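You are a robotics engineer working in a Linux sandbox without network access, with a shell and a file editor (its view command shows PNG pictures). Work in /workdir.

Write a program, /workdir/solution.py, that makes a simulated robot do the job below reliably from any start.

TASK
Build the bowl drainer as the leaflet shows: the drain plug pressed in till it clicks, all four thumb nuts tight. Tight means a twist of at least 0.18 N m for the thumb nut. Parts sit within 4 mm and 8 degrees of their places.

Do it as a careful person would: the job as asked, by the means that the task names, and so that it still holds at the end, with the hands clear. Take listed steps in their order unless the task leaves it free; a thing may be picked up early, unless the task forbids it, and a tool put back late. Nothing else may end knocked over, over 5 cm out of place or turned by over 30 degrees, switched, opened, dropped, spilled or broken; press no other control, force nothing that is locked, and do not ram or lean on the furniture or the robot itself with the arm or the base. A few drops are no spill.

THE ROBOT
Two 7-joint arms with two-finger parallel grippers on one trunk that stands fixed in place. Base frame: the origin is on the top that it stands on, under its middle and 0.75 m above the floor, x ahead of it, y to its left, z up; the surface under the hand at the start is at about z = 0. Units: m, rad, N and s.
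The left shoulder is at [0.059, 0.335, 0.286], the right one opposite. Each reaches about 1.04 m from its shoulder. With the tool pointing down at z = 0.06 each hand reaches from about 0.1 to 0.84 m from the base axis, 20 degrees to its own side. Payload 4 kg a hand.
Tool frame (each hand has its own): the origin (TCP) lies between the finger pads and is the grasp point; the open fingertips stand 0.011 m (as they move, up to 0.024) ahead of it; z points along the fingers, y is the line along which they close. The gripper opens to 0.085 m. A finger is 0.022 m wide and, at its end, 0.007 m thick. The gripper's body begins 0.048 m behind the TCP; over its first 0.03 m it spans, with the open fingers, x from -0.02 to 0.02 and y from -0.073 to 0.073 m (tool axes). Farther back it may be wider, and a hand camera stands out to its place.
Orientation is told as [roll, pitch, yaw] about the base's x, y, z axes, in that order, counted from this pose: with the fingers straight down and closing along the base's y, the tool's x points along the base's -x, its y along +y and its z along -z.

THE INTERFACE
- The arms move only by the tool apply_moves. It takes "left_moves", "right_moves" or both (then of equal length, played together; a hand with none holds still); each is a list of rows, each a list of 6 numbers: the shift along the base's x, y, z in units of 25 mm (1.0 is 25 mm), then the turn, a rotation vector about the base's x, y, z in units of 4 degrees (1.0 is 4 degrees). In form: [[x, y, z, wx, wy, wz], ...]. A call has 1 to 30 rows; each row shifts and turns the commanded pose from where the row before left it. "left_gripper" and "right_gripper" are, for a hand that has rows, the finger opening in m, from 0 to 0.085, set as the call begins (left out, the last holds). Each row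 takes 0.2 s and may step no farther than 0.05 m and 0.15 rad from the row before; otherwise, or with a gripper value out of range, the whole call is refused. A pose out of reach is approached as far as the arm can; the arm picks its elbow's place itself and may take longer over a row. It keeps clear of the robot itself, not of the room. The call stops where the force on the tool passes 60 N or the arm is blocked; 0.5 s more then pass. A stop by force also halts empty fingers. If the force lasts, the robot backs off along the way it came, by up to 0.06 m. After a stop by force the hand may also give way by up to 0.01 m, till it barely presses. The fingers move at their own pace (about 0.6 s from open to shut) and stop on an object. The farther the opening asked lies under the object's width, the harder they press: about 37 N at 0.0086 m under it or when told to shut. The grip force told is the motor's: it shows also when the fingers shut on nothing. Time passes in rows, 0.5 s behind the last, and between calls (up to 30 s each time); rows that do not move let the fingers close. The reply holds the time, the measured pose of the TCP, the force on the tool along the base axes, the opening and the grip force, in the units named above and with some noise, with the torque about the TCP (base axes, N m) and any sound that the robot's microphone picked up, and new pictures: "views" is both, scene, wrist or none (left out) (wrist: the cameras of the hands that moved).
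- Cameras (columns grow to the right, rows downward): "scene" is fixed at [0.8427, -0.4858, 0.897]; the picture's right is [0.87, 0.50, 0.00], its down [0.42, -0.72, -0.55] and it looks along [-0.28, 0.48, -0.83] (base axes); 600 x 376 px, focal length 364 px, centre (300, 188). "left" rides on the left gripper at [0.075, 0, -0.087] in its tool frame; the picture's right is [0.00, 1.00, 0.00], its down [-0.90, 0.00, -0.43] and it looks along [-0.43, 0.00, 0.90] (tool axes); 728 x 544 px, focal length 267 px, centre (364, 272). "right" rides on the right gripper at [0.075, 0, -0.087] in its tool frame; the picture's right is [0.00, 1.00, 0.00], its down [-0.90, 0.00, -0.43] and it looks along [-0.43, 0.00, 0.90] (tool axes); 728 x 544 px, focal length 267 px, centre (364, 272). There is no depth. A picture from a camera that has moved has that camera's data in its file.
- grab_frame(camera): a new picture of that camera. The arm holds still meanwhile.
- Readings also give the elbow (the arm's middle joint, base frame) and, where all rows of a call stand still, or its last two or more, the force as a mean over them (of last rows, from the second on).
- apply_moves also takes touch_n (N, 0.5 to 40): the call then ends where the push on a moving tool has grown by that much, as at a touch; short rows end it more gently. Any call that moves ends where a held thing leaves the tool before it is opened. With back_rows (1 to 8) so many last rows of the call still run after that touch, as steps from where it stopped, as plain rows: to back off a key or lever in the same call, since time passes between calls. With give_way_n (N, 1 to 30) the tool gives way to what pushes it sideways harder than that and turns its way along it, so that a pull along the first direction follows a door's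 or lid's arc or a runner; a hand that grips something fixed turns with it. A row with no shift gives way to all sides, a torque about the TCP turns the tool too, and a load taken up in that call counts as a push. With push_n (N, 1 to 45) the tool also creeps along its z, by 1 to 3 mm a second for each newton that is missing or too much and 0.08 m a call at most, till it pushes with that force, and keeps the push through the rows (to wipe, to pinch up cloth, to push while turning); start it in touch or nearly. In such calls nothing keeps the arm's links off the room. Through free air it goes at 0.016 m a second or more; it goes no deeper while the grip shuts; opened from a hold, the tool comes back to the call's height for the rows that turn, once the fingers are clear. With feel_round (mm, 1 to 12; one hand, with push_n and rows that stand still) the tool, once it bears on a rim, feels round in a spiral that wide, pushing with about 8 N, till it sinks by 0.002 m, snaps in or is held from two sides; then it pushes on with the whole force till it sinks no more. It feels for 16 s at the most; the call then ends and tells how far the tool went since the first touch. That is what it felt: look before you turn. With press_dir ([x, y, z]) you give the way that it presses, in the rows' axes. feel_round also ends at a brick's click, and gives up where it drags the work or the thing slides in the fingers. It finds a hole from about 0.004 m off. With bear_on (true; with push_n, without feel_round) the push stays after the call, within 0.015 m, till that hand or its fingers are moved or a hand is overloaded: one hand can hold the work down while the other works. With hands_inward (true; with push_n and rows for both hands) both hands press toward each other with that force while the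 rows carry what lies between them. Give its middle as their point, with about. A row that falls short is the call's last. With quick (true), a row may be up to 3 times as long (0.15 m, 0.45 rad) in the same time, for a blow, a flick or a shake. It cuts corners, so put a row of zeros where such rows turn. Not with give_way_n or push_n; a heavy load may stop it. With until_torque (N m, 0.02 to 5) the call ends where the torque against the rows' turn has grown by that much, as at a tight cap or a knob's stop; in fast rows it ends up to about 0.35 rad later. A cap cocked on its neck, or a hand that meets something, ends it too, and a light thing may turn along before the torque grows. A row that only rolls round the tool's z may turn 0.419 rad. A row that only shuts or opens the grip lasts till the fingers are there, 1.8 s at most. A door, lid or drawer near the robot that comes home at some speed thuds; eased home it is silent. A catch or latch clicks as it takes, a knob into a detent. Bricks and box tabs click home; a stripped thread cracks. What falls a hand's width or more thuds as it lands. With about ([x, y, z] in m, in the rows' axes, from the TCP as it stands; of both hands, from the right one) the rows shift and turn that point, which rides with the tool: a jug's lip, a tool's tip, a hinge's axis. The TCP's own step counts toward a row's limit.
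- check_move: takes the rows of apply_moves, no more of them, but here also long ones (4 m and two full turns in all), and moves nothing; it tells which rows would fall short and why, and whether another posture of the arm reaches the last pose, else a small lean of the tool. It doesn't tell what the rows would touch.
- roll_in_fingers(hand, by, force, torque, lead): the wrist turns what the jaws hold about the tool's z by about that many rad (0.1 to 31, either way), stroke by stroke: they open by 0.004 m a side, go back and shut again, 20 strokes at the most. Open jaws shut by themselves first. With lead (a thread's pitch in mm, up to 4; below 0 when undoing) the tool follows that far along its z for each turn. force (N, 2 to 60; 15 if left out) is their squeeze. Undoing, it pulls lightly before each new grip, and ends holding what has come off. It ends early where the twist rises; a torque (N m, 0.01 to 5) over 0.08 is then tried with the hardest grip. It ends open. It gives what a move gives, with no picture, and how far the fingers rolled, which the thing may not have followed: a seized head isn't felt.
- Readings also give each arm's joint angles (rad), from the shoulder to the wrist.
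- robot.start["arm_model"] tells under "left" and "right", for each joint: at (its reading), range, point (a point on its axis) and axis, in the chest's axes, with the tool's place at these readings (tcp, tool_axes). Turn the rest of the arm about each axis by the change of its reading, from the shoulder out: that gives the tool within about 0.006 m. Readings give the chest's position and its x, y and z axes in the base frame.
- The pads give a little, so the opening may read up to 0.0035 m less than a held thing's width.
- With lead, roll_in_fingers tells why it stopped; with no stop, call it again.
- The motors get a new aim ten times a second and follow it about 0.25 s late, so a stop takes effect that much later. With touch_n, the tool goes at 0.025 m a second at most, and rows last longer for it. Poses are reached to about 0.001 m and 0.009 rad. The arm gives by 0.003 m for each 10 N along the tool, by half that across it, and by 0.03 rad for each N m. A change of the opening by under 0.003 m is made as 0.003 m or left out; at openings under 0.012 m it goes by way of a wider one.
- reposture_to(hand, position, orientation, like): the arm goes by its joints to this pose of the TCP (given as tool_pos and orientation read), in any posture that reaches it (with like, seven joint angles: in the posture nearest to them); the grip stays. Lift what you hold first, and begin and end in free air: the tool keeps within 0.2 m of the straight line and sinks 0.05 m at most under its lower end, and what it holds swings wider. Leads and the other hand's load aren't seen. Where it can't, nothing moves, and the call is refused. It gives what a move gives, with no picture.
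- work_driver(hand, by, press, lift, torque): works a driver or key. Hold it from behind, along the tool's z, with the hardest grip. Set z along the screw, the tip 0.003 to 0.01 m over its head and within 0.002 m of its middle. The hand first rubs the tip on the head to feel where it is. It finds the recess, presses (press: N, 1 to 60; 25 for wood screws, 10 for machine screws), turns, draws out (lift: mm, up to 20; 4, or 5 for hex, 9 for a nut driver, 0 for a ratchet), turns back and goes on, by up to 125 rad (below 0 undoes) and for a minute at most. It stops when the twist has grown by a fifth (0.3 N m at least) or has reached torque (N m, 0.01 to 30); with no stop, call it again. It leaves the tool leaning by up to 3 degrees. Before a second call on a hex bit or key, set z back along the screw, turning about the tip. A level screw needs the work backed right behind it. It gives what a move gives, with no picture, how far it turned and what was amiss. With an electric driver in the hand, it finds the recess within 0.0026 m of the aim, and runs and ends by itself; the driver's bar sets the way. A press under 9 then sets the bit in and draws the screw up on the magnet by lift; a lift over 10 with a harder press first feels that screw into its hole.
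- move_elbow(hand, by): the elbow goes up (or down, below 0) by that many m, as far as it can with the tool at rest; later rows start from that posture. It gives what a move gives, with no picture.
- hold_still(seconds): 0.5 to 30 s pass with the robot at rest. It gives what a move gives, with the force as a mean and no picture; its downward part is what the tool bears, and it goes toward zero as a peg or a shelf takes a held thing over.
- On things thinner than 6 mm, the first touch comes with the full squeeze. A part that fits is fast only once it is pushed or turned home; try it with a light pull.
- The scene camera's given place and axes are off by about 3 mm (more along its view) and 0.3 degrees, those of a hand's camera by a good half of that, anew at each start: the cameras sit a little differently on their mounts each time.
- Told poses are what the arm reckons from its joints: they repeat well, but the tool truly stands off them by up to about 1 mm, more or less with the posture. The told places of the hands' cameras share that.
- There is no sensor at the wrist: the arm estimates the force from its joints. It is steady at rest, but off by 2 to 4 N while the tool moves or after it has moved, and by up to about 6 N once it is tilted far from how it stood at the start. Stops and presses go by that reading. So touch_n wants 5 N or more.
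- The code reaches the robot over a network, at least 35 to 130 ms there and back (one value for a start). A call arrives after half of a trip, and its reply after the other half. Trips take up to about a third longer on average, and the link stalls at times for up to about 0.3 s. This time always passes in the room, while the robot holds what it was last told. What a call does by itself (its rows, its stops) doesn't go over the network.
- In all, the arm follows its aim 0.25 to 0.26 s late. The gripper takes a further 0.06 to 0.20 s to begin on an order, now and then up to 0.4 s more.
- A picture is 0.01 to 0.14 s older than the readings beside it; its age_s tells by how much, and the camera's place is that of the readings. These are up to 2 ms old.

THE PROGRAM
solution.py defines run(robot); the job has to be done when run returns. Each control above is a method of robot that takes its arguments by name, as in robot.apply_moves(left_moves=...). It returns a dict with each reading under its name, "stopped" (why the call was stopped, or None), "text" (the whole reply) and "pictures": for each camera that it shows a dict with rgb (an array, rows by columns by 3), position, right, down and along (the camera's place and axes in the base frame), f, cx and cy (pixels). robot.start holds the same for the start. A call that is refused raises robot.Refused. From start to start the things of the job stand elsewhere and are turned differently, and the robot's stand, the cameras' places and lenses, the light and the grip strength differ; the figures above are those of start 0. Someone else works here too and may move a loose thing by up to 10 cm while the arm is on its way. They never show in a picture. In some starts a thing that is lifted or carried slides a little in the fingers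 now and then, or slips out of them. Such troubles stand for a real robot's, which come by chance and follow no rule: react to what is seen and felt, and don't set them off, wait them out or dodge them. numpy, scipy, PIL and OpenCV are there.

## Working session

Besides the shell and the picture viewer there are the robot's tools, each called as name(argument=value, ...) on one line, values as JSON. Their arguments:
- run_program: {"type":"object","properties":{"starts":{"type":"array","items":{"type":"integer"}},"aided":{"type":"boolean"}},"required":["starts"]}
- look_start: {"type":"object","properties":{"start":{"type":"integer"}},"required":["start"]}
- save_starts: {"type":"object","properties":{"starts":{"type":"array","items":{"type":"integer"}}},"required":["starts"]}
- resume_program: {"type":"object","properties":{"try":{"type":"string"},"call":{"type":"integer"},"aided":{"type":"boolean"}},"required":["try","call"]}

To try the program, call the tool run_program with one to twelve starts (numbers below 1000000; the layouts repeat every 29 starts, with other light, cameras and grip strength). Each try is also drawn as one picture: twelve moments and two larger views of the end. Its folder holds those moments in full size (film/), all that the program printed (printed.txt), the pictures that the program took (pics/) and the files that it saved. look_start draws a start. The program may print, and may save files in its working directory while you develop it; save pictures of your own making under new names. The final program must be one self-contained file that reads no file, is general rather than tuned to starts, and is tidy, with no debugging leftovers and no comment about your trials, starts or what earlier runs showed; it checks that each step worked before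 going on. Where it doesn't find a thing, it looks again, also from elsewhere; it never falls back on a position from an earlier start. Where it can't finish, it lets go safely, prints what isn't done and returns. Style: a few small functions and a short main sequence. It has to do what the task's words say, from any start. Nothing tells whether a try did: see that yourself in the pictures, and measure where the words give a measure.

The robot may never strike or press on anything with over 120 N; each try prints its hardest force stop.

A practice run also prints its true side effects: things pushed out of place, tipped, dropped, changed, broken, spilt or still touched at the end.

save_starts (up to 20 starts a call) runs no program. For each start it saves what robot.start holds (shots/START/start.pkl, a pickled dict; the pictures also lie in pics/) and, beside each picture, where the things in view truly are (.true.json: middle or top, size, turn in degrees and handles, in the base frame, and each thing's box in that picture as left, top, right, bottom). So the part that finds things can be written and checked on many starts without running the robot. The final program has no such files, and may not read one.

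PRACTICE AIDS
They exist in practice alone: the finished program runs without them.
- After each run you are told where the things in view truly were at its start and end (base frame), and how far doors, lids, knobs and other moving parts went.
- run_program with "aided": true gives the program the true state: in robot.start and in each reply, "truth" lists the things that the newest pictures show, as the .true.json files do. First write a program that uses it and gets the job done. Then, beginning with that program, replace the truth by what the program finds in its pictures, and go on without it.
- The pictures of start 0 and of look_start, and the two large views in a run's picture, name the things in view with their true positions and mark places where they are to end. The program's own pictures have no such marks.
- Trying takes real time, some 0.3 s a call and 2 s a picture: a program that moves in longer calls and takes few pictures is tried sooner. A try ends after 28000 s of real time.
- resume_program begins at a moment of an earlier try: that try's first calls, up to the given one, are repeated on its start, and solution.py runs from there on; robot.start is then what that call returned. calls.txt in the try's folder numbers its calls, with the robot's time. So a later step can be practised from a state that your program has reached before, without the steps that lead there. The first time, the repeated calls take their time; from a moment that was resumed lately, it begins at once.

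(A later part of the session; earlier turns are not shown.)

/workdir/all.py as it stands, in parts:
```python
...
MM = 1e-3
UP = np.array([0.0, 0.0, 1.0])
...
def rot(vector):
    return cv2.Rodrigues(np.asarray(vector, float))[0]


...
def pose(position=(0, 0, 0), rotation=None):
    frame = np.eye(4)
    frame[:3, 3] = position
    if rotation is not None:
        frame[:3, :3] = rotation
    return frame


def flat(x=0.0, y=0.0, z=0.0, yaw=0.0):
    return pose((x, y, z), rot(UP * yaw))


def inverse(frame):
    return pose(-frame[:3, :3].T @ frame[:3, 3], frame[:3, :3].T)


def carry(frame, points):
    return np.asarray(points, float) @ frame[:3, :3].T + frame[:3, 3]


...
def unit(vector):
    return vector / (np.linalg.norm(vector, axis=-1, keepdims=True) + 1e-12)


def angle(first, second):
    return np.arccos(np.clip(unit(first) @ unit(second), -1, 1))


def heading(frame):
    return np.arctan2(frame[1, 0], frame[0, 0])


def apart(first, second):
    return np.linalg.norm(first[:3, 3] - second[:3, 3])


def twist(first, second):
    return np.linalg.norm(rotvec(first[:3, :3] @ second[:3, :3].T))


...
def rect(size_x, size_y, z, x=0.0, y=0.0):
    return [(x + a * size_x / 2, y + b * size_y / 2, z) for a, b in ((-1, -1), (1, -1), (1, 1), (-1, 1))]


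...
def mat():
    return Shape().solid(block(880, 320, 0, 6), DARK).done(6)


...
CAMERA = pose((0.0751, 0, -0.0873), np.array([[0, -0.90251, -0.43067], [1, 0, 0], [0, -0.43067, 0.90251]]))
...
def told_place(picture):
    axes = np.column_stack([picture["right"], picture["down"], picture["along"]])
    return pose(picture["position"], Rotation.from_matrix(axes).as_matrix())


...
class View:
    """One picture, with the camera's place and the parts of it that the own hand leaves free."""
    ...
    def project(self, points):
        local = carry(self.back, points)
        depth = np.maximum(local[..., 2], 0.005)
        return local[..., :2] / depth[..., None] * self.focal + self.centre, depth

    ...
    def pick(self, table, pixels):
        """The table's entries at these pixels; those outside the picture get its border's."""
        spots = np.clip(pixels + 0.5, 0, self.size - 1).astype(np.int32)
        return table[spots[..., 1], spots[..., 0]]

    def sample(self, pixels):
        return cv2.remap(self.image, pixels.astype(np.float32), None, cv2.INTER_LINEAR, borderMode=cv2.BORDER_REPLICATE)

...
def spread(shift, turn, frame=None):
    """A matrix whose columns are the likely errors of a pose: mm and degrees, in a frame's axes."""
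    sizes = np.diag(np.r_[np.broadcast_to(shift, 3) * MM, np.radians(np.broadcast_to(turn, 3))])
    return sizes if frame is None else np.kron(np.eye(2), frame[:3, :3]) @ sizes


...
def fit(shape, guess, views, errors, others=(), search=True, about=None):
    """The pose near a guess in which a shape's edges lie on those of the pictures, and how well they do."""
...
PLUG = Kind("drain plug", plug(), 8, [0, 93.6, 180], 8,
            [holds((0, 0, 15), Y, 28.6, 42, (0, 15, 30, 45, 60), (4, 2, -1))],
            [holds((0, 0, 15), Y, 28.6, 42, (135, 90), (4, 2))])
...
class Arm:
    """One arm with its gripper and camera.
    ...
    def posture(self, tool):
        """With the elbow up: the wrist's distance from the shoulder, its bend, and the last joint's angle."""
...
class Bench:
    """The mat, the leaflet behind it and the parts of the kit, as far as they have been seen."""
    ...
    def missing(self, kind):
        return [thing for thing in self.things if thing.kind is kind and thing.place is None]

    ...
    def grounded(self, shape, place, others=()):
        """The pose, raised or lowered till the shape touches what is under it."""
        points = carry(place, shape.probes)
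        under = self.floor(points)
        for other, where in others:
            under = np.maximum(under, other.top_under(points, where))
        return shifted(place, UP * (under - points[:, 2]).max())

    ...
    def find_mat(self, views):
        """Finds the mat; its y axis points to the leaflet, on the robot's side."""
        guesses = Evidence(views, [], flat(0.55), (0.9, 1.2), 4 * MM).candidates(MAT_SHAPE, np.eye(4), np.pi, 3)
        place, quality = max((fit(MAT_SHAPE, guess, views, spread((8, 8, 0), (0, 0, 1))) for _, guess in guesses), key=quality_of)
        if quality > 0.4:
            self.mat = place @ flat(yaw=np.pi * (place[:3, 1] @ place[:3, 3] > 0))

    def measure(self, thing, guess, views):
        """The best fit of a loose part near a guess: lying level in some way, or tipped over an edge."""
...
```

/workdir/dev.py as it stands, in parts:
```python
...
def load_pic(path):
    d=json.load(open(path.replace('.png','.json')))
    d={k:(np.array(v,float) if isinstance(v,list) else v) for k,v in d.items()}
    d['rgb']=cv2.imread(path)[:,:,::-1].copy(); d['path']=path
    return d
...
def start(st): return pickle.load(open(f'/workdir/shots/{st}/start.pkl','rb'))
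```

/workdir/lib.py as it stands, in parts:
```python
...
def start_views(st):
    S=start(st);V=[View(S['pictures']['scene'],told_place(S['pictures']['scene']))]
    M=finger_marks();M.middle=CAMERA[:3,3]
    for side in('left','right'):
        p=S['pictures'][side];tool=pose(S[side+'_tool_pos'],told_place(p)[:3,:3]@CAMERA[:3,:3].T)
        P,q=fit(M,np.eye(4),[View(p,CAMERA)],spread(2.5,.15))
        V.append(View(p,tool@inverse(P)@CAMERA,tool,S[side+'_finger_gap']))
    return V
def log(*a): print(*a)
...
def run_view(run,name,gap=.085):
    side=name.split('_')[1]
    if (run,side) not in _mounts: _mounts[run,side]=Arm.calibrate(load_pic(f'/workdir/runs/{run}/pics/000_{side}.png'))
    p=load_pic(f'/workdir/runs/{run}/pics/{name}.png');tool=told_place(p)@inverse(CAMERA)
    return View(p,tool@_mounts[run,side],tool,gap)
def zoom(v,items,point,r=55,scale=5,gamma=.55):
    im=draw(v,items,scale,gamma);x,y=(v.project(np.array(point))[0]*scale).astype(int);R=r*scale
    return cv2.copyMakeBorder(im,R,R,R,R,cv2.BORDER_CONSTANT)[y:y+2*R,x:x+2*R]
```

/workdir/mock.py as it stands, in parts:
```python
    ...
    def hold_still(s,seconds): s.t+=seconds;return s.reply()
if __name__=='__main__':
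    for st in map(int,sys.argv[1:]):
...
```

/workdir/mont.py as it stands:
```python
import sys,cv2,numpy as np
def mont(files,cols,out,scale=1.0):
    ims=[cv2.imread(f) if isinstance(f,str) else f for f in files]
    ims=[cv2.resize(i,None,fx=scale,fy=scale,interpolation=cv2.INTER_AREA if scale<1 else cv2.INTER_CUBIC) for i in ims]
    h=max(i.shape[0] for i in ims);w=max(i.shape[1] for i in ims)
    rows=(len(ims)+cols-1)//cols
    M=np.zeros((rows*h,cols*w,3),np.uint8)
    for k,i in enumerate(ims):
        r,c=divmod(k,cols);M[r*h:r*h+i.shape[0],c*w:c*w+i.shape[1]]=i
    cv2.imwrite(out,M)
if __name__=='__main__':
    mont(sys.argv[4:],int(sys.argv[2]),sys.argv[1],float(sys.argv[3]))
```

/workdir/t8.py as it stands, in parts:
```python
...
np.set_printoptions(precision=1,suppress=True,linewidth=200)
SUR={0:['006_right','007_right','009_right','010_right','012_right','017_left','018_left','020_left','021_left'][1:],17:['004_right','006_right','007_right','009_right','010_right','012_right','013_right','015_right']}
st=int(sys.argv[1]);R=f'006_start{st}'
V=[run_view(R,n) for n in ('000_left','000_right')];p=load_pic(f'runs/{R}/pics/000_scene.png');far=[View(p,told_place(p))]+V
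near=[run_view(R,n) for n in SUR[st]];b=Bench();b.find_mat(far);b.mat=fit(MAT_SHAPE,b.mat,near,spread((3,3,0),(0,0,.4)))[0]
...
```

View /workdir/v/a.png

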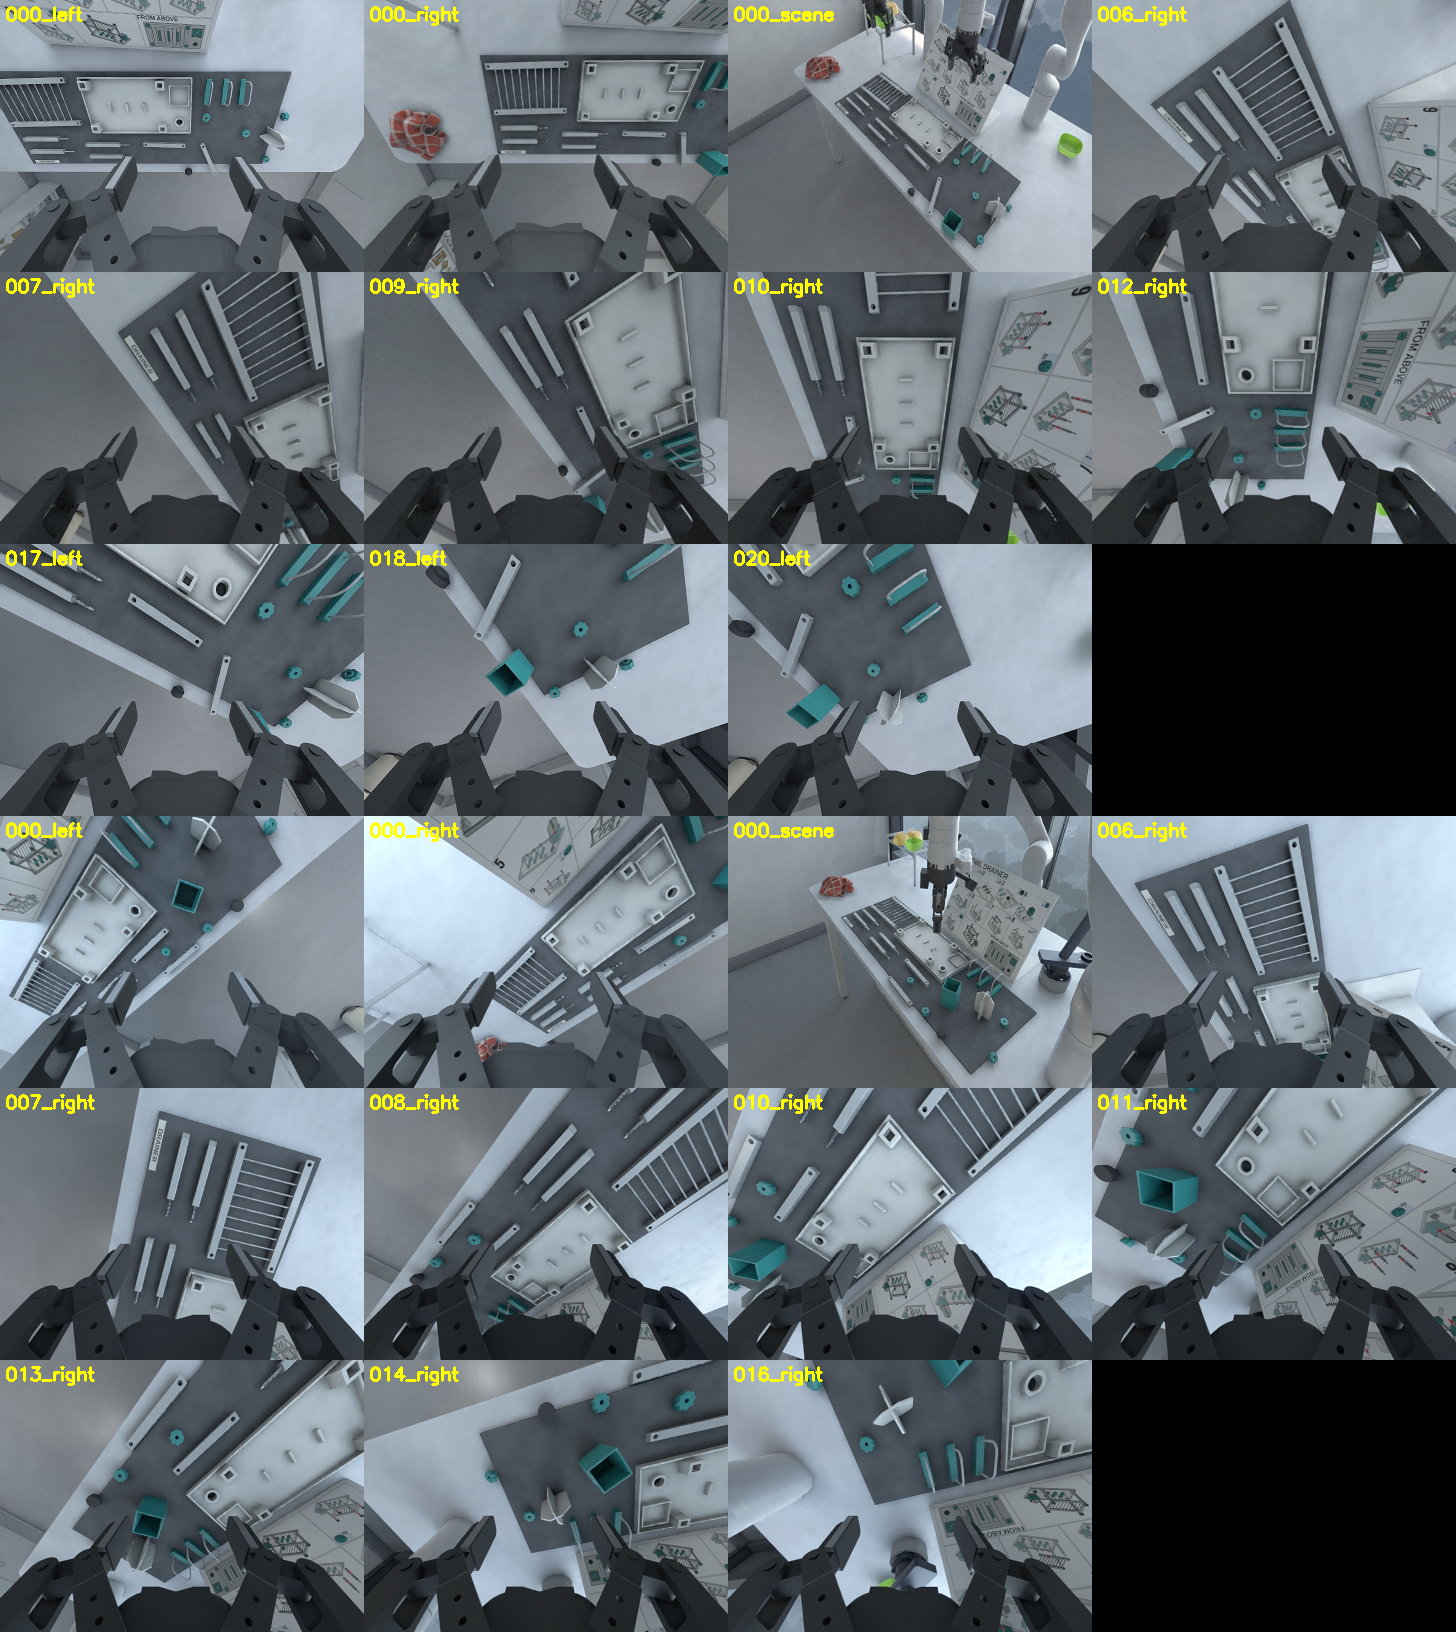

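```bash
cd /workdir && cat > t9.py <<'E'
from lib import *
from scipy.optimize import minimize
def board(mat,y,yaw,lean): return mat@flat(0,y,0,yaw)@pose(rotation=rot(X*(np.pi/2-lean)))
def rectified(v,T,x0,x1,y0,y1,res):
    xs,ys=np.meshgrid(np.arange(x0,x1,res),np.arange(y1,y0,-res));px,d=v.project(carry(T,np.dstack([xs,ys,0*xs])))
    return v.sample(px),(v.pick(v.free,px)>0)&(d>.03)
def hp(im):
    g=np.log(im.mean(2)+10);return cv2.GaussianBlur(g,(0,0),1.2)-cv2.GaussianBlur(g,(0,0),5)
if __name__=='__main__':
  out=[]
  for run,mat,names,xr in(('007_start6',flat(.522,.0004,0,np.radians(89.9)),['000_left','000_right','006_right','010_right','012_right'],(-.19,.19)),('007_start4',flat(.511,-.0547,0,np.radians(135.1)),['000_left','000_right','010_right','011_right','014_right','016_right'],(-.06,.3))):
    V=[run_view(run,n) for n in names];p=load_pic(f'runs/{run}/pics/000_scene.png');V.append(View(p,told_place(p)))
    def cost(a):
        R=[rectified(v,board(mat,*a),*xr,.01,.28,.002) for v in V];H=[(hp(i),cv2.erode(m.astype('u1'),np.ones((9,9)))>0) for i,m in R];s=n=0
        for (a1,m1),(a2,m2) in itertools.combinations(H,2):
            m=m1&m2
            if m.sum()>1500: s+=np.corrcoef(a1[m],a2[m])[0,1]*m.sum();n+=m.sum()
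        return -s/n
    best=min(((cost((y,0,l)),y,l) for y in np.arange(.16,.25,.008) for l in np.radians(np.arange(20,40,4))))
    r=minimize(cost,[best[1],0,best[2]],method='Nelder-Mead',options=dict(initial_simplex=np.array([best[1],0,best[2]])+np.vstack([np.zeros(3),np.diag([.005,.03,.03])]),xatol=2e-4,fatol=1e-4))
    print(run,r.fun,r.x[0],np.degrees(r.x[1:]))
    c=np.mean(xr);R=[rectified(v,board(mat,*r.x),c-.3,c+.3,-.04,.36,.001) for v in V]
    w=[cv2.blur(m.astype('f4'),(9,9))*m*k for (_,m),k in zip(R,[1]*len(names)+[.2])]
    im=sum(i/i[200:380,150:450][m[200:380,150:450]].mean()*k[...,None] for (i,m),k in zip(R,w) if m[200:380,150:450].any())/(sum(w)+1e-6)[...,None]
    ims=[(im*170).clip(0,255)[:,:,::-1].astype('u1').copy(),(R[-1][0]*1.4).clip(0,255)[:,:,::-1].astype('u1').copy()]
    for im in ims:
        for x in range(0,600,50): cv2.putText(im,'%d'%(c*1000-300+x),(x,12),0,.35,(0,0,255));im[:25,x]=(0,0,255)
        for y in range(10,400,50): cv2.putText(im,'%d'%(360-y),(0,y),0,.35,(0,0,255));im[y,:25]=(0,0,255)
    out.append(np.hstack([i[:400,:600] for i in ims]))
  cv2.imwrite('v/a.png',np.vstack(out))
E
python3 t9.py
```

```text
007_start6 -0.7195477183607771 0.21142056987983512 [-2.35958299 31.73388915]
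007_start4 -0.9150080848005612 0.18834902476233728 [ 0.60088947 30.47499396]
```

View /workdir/v/a.png

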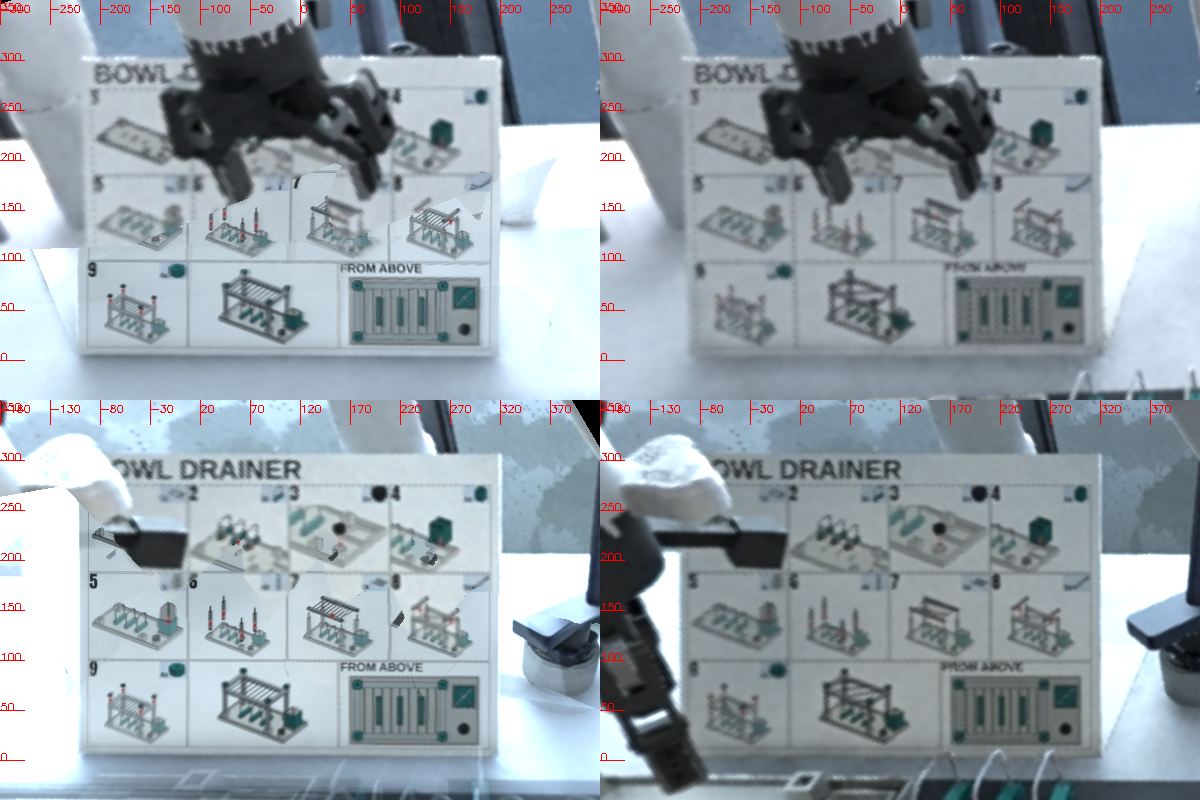

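```bash
cd /workdir && cat > t10.py <<'E'
from t9 import *
import re
def links(arm,tool,sw):
    wr=tool[:3,3]-arm.hand*tool[:3,2];r=wr-arm.shoulder;d=np.linalg.norm(r);way=r/d
    c=np.clip((arm.upper**2+d*d-arm.fore**2)/(2*d*arm.upper),-1,1);up=rot(way*sw)@unit(UP-way*way[2])
    el=arm.shoulder+arm.upper*(way*c+up*np.sqrt(1-c*c));return arm.shoulder,el,wr
def seg(a,b,E):
    P=a+np.linspace(0,1,40)[:,None]*(b-a);return np.linalg.norm(P[:,None]-E,axis=2).min()
for run,st,mat,x,a in(('007_start6',6,flat(.522,.0004,0,np.radians(89.9)),-.01,(.2114,-.041,.55)),('007_start4',4,flat(.511,-.0547,0,np.radians(135.1)),.11,(.188,.01,.53))):
    class R: start=start(st)
    A={s:Arm(R,s) for s in('left','right')};E=carry(board(mat,*a),[(x+u,.305,0) for u in np.linspace(-.21,.21,43)])
    L=[l for l in open(f'runs/{run}/printed.txt') if l.startswith('#') and "'views'" in l]
    fs=[f for f in sorted(glob.glob(f'runs/{run}/pics/*.json')) if not f.split('/')[-1].startswith('000')]
    print(run,len(L),len(fs))
    for l,f in list(zip(L,fs)):
        side='left' if 'left' in f else 'right';d=json.load(open(f));tool=told_place(d)@inverse(CAMERA)
        res=[(seg(p[0],p[1],E),seg(p[1],p[2],E)) for p in(links(A[side],tool,np.radians(s)) for s in(-40,-20,0,20,40))]
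        if 'leant' in l or res[2][0]<.095: print(l.split()[0],side,(tool[:3,3]*1000).round(),'d %.2f'%A[side].posture(tool)[0],'upper',[round(r[0]*1000) for r in res],'fore',[round(r[1]*1000) for r in res],re.findall('leant.*? N',l))
E
python3 t10.py | head -90
```

```text
007_start6 30 30
#46 right [698. 155.  49.] d 0.65 upper [73, 81, 86, 89, 90] fore [176, 222, 257, 282, 298] []
#54 right [698. 154.  52.] d 0.64 upper [74, 81, 87, 90, 91] fore [178, 224, 259, 284, 299] []
#56 right [692. 157.  49.] d 0.61 upper [71, 72, 73, 74, 75] fore [109, 159, 199, 230, 252] ['leant on something, up to 28 N']
#58 right [701. 154.  47.] d 0.65 upper [72, 79, 85, 88, 89] fore [175, 221, 256, 281, 296] []
#60 right [692. 157.  48.] d 0.61 upper [71, 72, 74, 75, 76] fore [110, 160, 200, 231, 253] ['leant on something, up to 22 N']
#62 right [701. 154.  48.] d 0.65 upper [73, 80, 85, 88, 90] fore [175, 221, 257, 282, 297] []
#64 right [694. 155.  48.] d 0.62 upper [76, 82, 87, 90, 91] fore [163, 210, 246, 272, 290] []
#65 right [701. 154.  50.] d 0.65 upper [73, 80, 86, 89, 90] fore [176, 222, 257, 282, 297] []
007_start4 264 264
#155 right [ 839. -246.   98.] d 0.70 upper [87, 98, 104, 106, 103] fore [240, 238, 229, 216, 200] ['leant on something, up to 6 N']
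#156 right [641. -47.  98.] d 0.58 upper [117, 130, 137, 138, 132] fore [308, 324, 322, 306, 273] ['leant on something, up to 5 N']
#256 right [ 619. -264.  116.] d 0.58 upper [124, 141, 153, 159, 161] fore [303, 301, 294, 282, 264] ['leant on something, up to 9 N']
#279 right [ 617. -263.  116.] d 0.58 upper [124, 142, 153, 160, 162] fore [303, 301, 294, 282, 264] ['leant on something, up to 8 N']
#302 right [ 618. -263.  116.] d 0.58 upper [124, 141, 153, 159, 161] fore [303, 301, 294, 282, 264] ['leant on something, up to 10 N']
#313 right [ 839. -246.  101.] d 0.70 upper [88, 99, 105, 108, 104] fore [240, 239, 230, 217, 201] ['leant on something, up to 16 N']
#314 right [ 702. -101.  106.] d 0.66 upper [103, 115, 122, 124, 119] fore [293, 299, 294, 276, 245] ['leant on something, up to 12 N']
#327 right [ 839. -247.  102.] d 0.70 upper [88, 99, 106, 108, 105] fore [240, 239, 230, 217, 201] ['leant on something, up to 16 N']
#328 right [ 710. -109.  107.] d 0.66 upper [102, 114, 121, 123, 118] fore [291, 297, 292, 273, 243] ['leant on something, up to 13 N']
#341 right [ 839. -246.   99.] d 0.70 upper [87, 98, 104, 107, 103] fore [239, 238, 229, 216, 200] ['leant on something, up to 8 N']
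```

```bash
cd /workdir && python3 - <<'E'
from lib import *
run='007_start6'
names=['075_right','078_right','070_left','081_right','017_left','012_right']
import glob
print([f.split('/')[-1] for f in sorted(glob.glob(f'runs/{run}/pics/*.png'))][-12:])
B=Bench();B.mat=flat(.522,.0004,0,np.radians(89.9));th=B.missing(PLUG)[0]
V=[run_view(run,n) for n in names]
fs=[]
for yaw in np.arange(8)*np.pi/4:
    g=B.grounded(PLUG.shape,flat(.709,.157,0,yaw)@PLUG.rests[1])
    fs.append(fit(PLUG.shape,g,V[:4],spread((3,3,.4),(.3,.3,12))))
print([round(q,2) for _,q in fs]);T=max(fs,key=quality_of)[0];print(T.round(3))
ims=[];ims2=[]
for v in V:
    p,q=fit(PLUG.shape,T,[v],spread((2,2,.4),(.3,.3,5)));p2,q2=B.measure(th,T,[v]);print(round(q,2),round(q2,2),np.degrees(twist(p2,T)).round(),angle(p2[:3,2],T[:3,2]))
    ims.append(zoom(v,[(PLUG.shape,T)],(.709,.157,.014),r=50,scale=3));ims2.append(zoom(v,[],(.709,.157,.014),r=50,scale=3,gamma=.45))
mont(ims[:3]+ims2[:3]+ims[3:]+ims2[3:],3,'v/a.png')
E
```

```text
['058_left.png', '059_left.png', '063_right.png', '070_left.png', '075_right.png', '078_right.png', '081_right.png', '083_right.png', '086_right.png', '088_right.png', '089_right.png', '095_left.png']
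[np.float64(0.55), np.float64(0.35), np.float64(0.3), np.float64(0.43), np.float64(0.53), np.float64(0.44), np.float64(0.31), np.float64(0.31)]
[[-0.057 -0.051  0.997  0.699]
 [-0.003  0.999  0.051  0.156]
 [-0.998  0.    -0.057  0.014]
 [ 0.     0.     0.     1.   ]]
0.57 0.62 178.0 3.0195221836707713
0.69 0.66 1.0 0.0126083262305317
0.82 0.79 1.0 0.016138214225648647
0.57 0.6 177.0 3.0118765174434166
0.72 0.69 2.0 0.026856695033549354
0.66 0.74 93.0 1.6288614685043856
```

View /workdir/v/a.png

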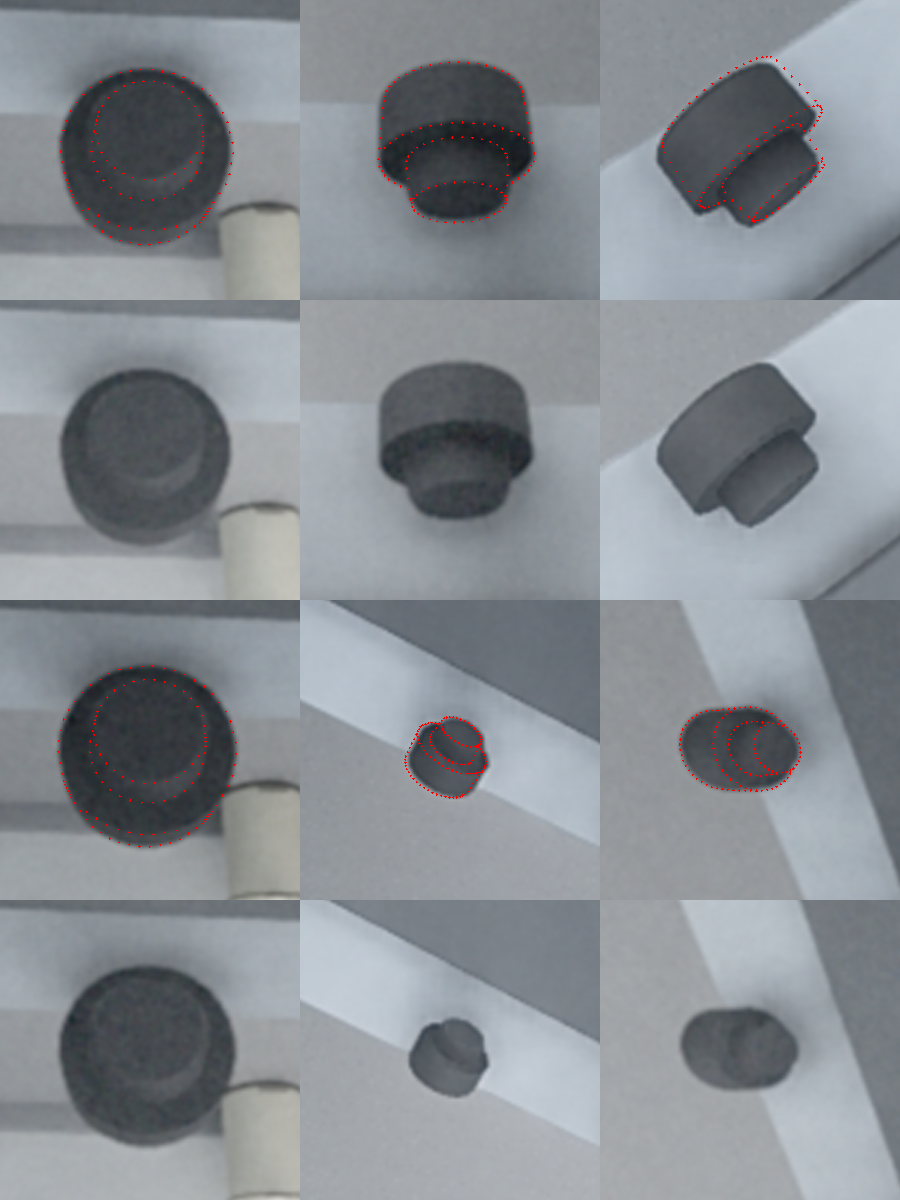

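```bash
cd /workdir && cat > t11.py <<'E'
from lib import *
import time
DRAWINGS = [(-155, 48, 55, 50), (-25, 55, 80, 65), (125, 50, 130, 68), (-152, 128, 80, 40), (-50, 125, 65, 40), (50, 130, 60, 50),
            (150, 128, 60, 45), (-155, 218, 80, 40), (-50, 218, 85, 45), (50, 220, 80, 45), (152, 220, 60, 45), (-98, 290, 210, 20)]
LEAN = pose(rotation=rot(X * np.pi / 3))
def find_leaflet(mat, views):
    x, y = np.meshgrid(np.arange(-450, 451, 5), np.arange(5, 306, 5))
    pattern = sum((np.abs(x - a) <= w / 2) & (np.abs(y - b) <= h / 2) for a, b, w, h in DRAWINGS)[:, np.abs(x[0]) <= 210].astype(np.float32)
    pattern -= cv2.blur(pattern, (15, 15))
    fits = []
    for back, yaw in itertools.product(np.arange(0.16, 0.26, 0.007), np.radians(np.arange(-12, 13, 3))):
        frame, ink = mat @ flat(0, back, 0, yaw), 0
        for view in views:
            pixels = view.project(carry(frame @ LEAN, np.dstack([x, y, 0 * x]) * MM))[0]
            grey, free = np.log(view.sample(pixels)[..., 0] + 10), view.pick(view.free, pixels).astype(np.float32)
            ink += free * np.clip(cv2.blur(grey * free, (15, 15)) / (cv2.blur(free, (15, 15)) + 0.01) - grey, -0.2, 0.2)
        score = cv2.matchTemplate(ink, pattern, cv2.TM_CCOEFF_NORMED)[0]
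        fits.append((frame @ flat((score.argmax() * 5 - 240) * MM), score.max()))
    return fits
if __name__=='__main__':
  ims=[];out={}
  for st in range(29):
    V=start_views(st);B=Bench();B.find_mat(V);t=time.time();fits=find_leaflet(B.mat,V);T,q=max(fits,key=quality_of)
    q2=max([0]+[b for a,b in fits if apart(a,T)>.04]);L=inverse(B.mat)@T;out[st]=T
    print(st,(L[:2,3]*1000).round(),np.degrees(heading(L)).round(),'%.2f %.2f %.1fs'%(q,q2,time.time()-t))
    v=V[0];im=(255*(v.image[:,:,::-1]/255)**.7).astype('u1').copy()
    cv2.polylines(im,[v.project(carry(T@LEAN,np.array(rect(420,300,0,0,155))*MM))[0].round().astype(int)],True,(0,0,255),1)
    c=v.project(carry(B.mat,(0,.27,.13)))[0].astype(int);R=115
    im=cv2.copyMakeBorder(im,R,R,R,R,cv2.BORDER_CONSTANT)[c[1]:c[1]+2*R,c[0]:c[0]+2*R].copy()
    cv2.putText(im,str(st),(5,20),0,.7,(0,255,255),2);ims.append(im)
  mont(ims,6,'v/a.png');pickle.dump(out,open('leaflets.pkl','wb'))
E
python3 t11.py
```

```text
0 [ 20. 226.] 9.0 0.32 0.16 1.1s
1 [-15. 223.] -0.0 0.31 0.13 0.8s
2 [  5. 181.] -0.0 0.22 0.12 1.1s
3 [-25. 181.] 0.0 0.40 0.15 0.9s
4 [105. 195.] -0.0 0.33 0.18 0.8s
5 [-10. 224.] -3.0 0.34 0.14 1.0s
6 [-10. 217.] -3.0 0.31 0.14 1.1s
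7 [-15. 228.] 9.0 0.36 0.11 1.0s
8 [-25. 195.] -0.0 0.32 0.18 1.0s
9 [  5. 195.] 3.0 0.25 0.17 1.1s
10 [ 15. 221.] -9.0 0.33 0.16 0.9s
11 [  5. 216.] -3.0 0.22 0.13 0.8s
12 [-65. 198.] -3.0 0.37 0.13 1.1s
13 [-15. 195.] 0.0 0.23 0.14 1.0s
14 [-79. 222.] -9.0 0.33 0.14 1.2s
15 [-40. 202.] 0.0 0.36 0.15 1.3s
16 [-90. 195.] -0.0 0.33 0.17 1.2s
17 [-95. 186.] -3.0 0.35 0.15 0.9s
18 [-54. 220.] -12.0 0.34 0.16 0.9s
19 [-30. 190.] -3.0 0.32 0.12 1.3s
20 [123. 208.] 9.0 0.31 0.18 0.9s
21 [ 15. 195.] -0.0 0.25 0.13 0.8s
22 [ 25. 212.] -9.0 0.32 0.10 0.8s
23 [ 60. 201.] 6.0 0.41 0.10 0.9s
24 [ 70. 199.] 3.0 0.34 0.17 0.9s
25 [-45. 193.] 3.0 0.38 0.14 0.8s
26 [ 65. 209.] -0.0 0.22 0.15 1.0s
27 [ 95. 188.] 0.0 0.34 0.21 0.8s
28 [-30. 188.] -0.0 0.41 0.11 1.3s
```

View /workdir/v/a.png

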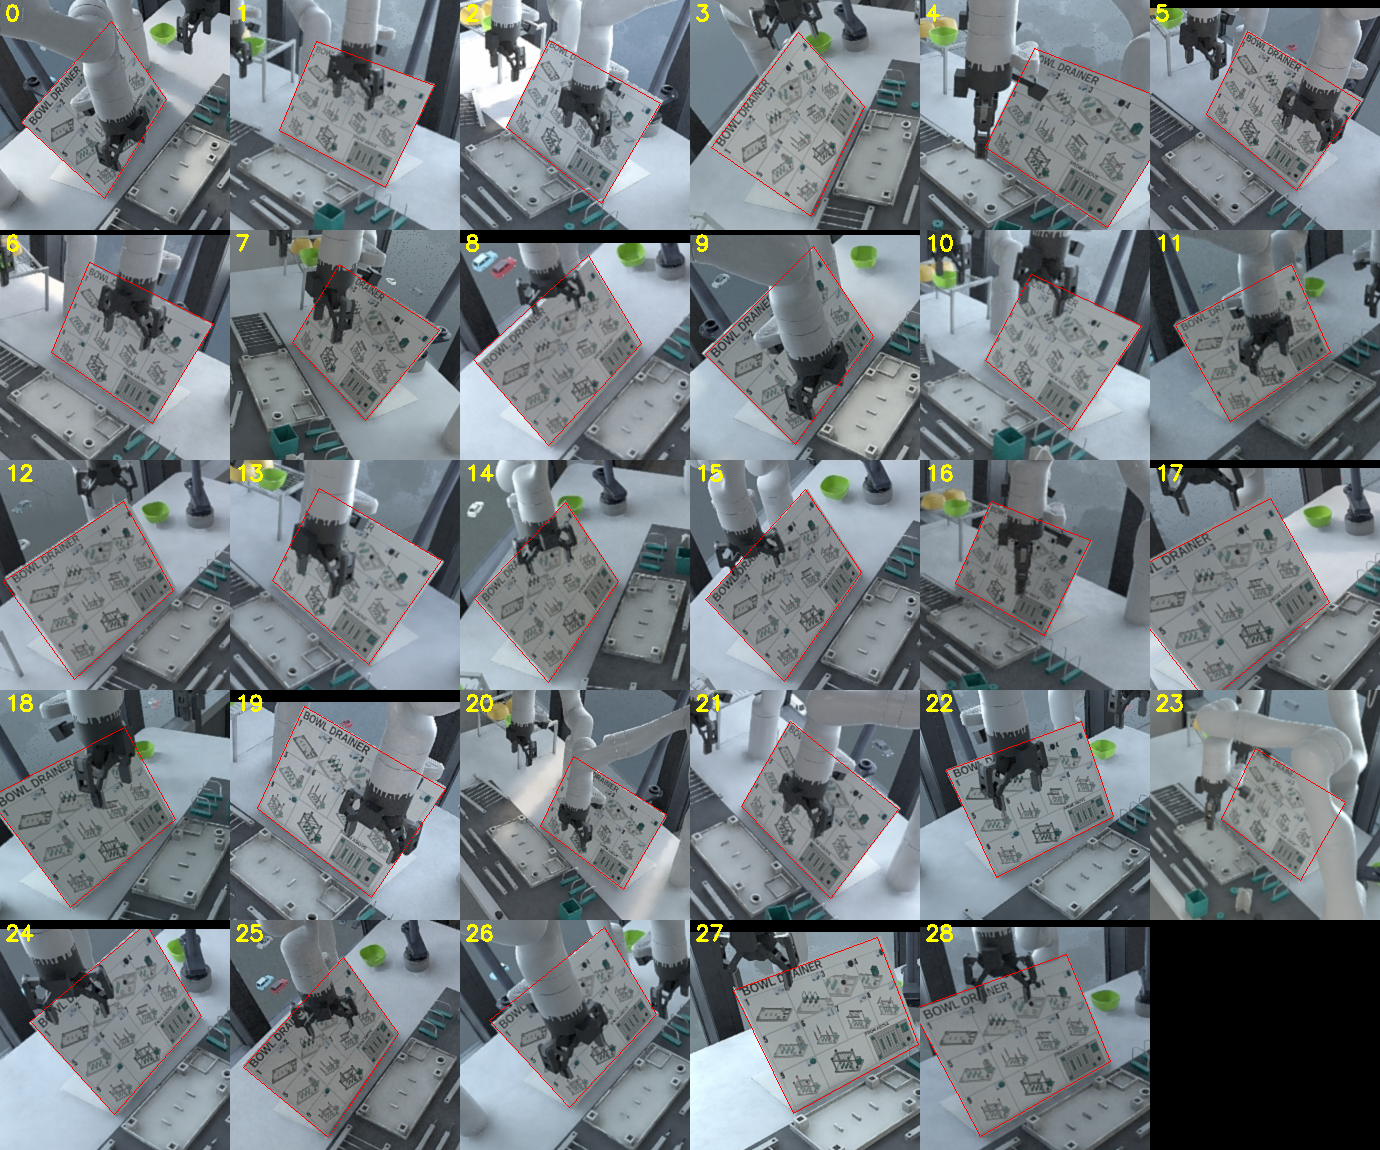

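```bash
cd /workdir && cat > t12.py <<'E'
from t9 import *
L=pickle.load(open('leaflets.pkl','rb'));TOP=[(x,.152,.264) for x in np.linspace(-.21,.21,43)]
def near(sh,el,wr,E):
    u=unit(el-sh);P=E-sh;t=np.clip(P@u,0,.42);D=P-t[:,None]*u;k=np.linalg.norm(D,axis=1).argmin();side=unit(np.cross(UP,wr-sh))
    return round(np.linalg.norm(D[k])*1000),'t',round(t[k]*1000),'left',round(D[k]@side*1000)
def links(arm,tool,sw=0):
    wr=tool[:3,3]-arm.hand*tool[:3,2];r=wr-arm.shoulder;d=np.linalg.norm(r);way=r/d
    c=np.clip((arm.upper**2+d*d-arm.fore**2)/(2*d*arm.upper),-1,1);up=rot(way*sw)@unit(UP-way*way[2])
    return arm.shoulder,arm.shoulder+arm.upper*(way*c+up*np.sqrt(1-c*c)),wr
for st in range(29):
    S=start(st)
    for side in('left','right'):
        P=np.array(S['arm_model'][side]['point'])+S['chest position'];n=near(P[1],P[3],P[5],carry(L[st],TOP))
        if n[0]<115: print(st,side,n)
for run,st in(('006_start0',0),('006_start17',17),('007_start6',6)):
    class R: start=start(st)
    A={s:Arm(R,s) for s in('left','right')};res=[]
    for f in sorted(glob.glob(f'runs/{run}/pics/*t.json')):
        side='left' if 'left' in f else 'right';tool=told_place(json.load(open(f)))@inverse(CAMERA)
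        res.append((near(*links(A[side],tool),carry(L[st],TOP)),side))
    for s in A: print(run,s,sorted(r[0] for r in res if r[1]==s)[:4])
E
python3 t12.py; python3 - <<'E'
import cv2,numpy as np
a=cv2.imread('/workdir/runs/007_start6/film/09_216s.png')[0:200,260:640];b=cv2.imread('/workdir/runs/007_start6/film/08_194s.png')[0:220,260:640]
cv2.imwrite('/workdir/v/a.png',cv2.resize(np.vstack([a,b]),None,fx=2.5,fy=2.5,interpolation=cv2.INTER_CUBIC))
E
```

```text
5 right (107, 't', 0, 'left', 35)
9 left (102, 't', 0, 'left', -78)
11 left (87, 't', 0, 'left', -53)
13 right (92, 't', 0, 'left', 49)
21 left (93, 't', 0, 'left', -33)
26 left (87, 't', 0, 'left', -35)
006_start0 left [(98, 't', 103, 'left', -54), (98, 't', 103, 'left', -53), (104, 't', 97, 'left', -52), (108, 't', 93, 'left', -60)]
006_start0 right [(129, 't', 118, 'left', 78), (131, 't', 114, 'left', 74), (132, 't', 114, 'left', -12), (133, 't', 112, 'left', 75)]
006_start17 left [(478, 't', 420, 'left', -215), (506, 't', 386, 'left', -215), (530, 't', 352, 'left', -455), (577, 't', 269, 'left', -528)]
006_start17 right [(81, 't', 194, 'left', -1), (108, 't', 180, 'left', 19), (120, 't', 172, 'left', -50), (122, 't', 171, 'left', -25)]
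007_start6 left [(106, 't', 126, 'left', -21), (112, 't', 121, 'left', -22), (117, 't', 116, 'left', -21), (118, 't', 115, 'left', -31)]
007_start6 right [(70, 't', 136, 'left', 6), (71, 't', 135, 'left', 6), (83, 't', 128, 'left', 22), (83, 't', 128, 'left', 22)]
```

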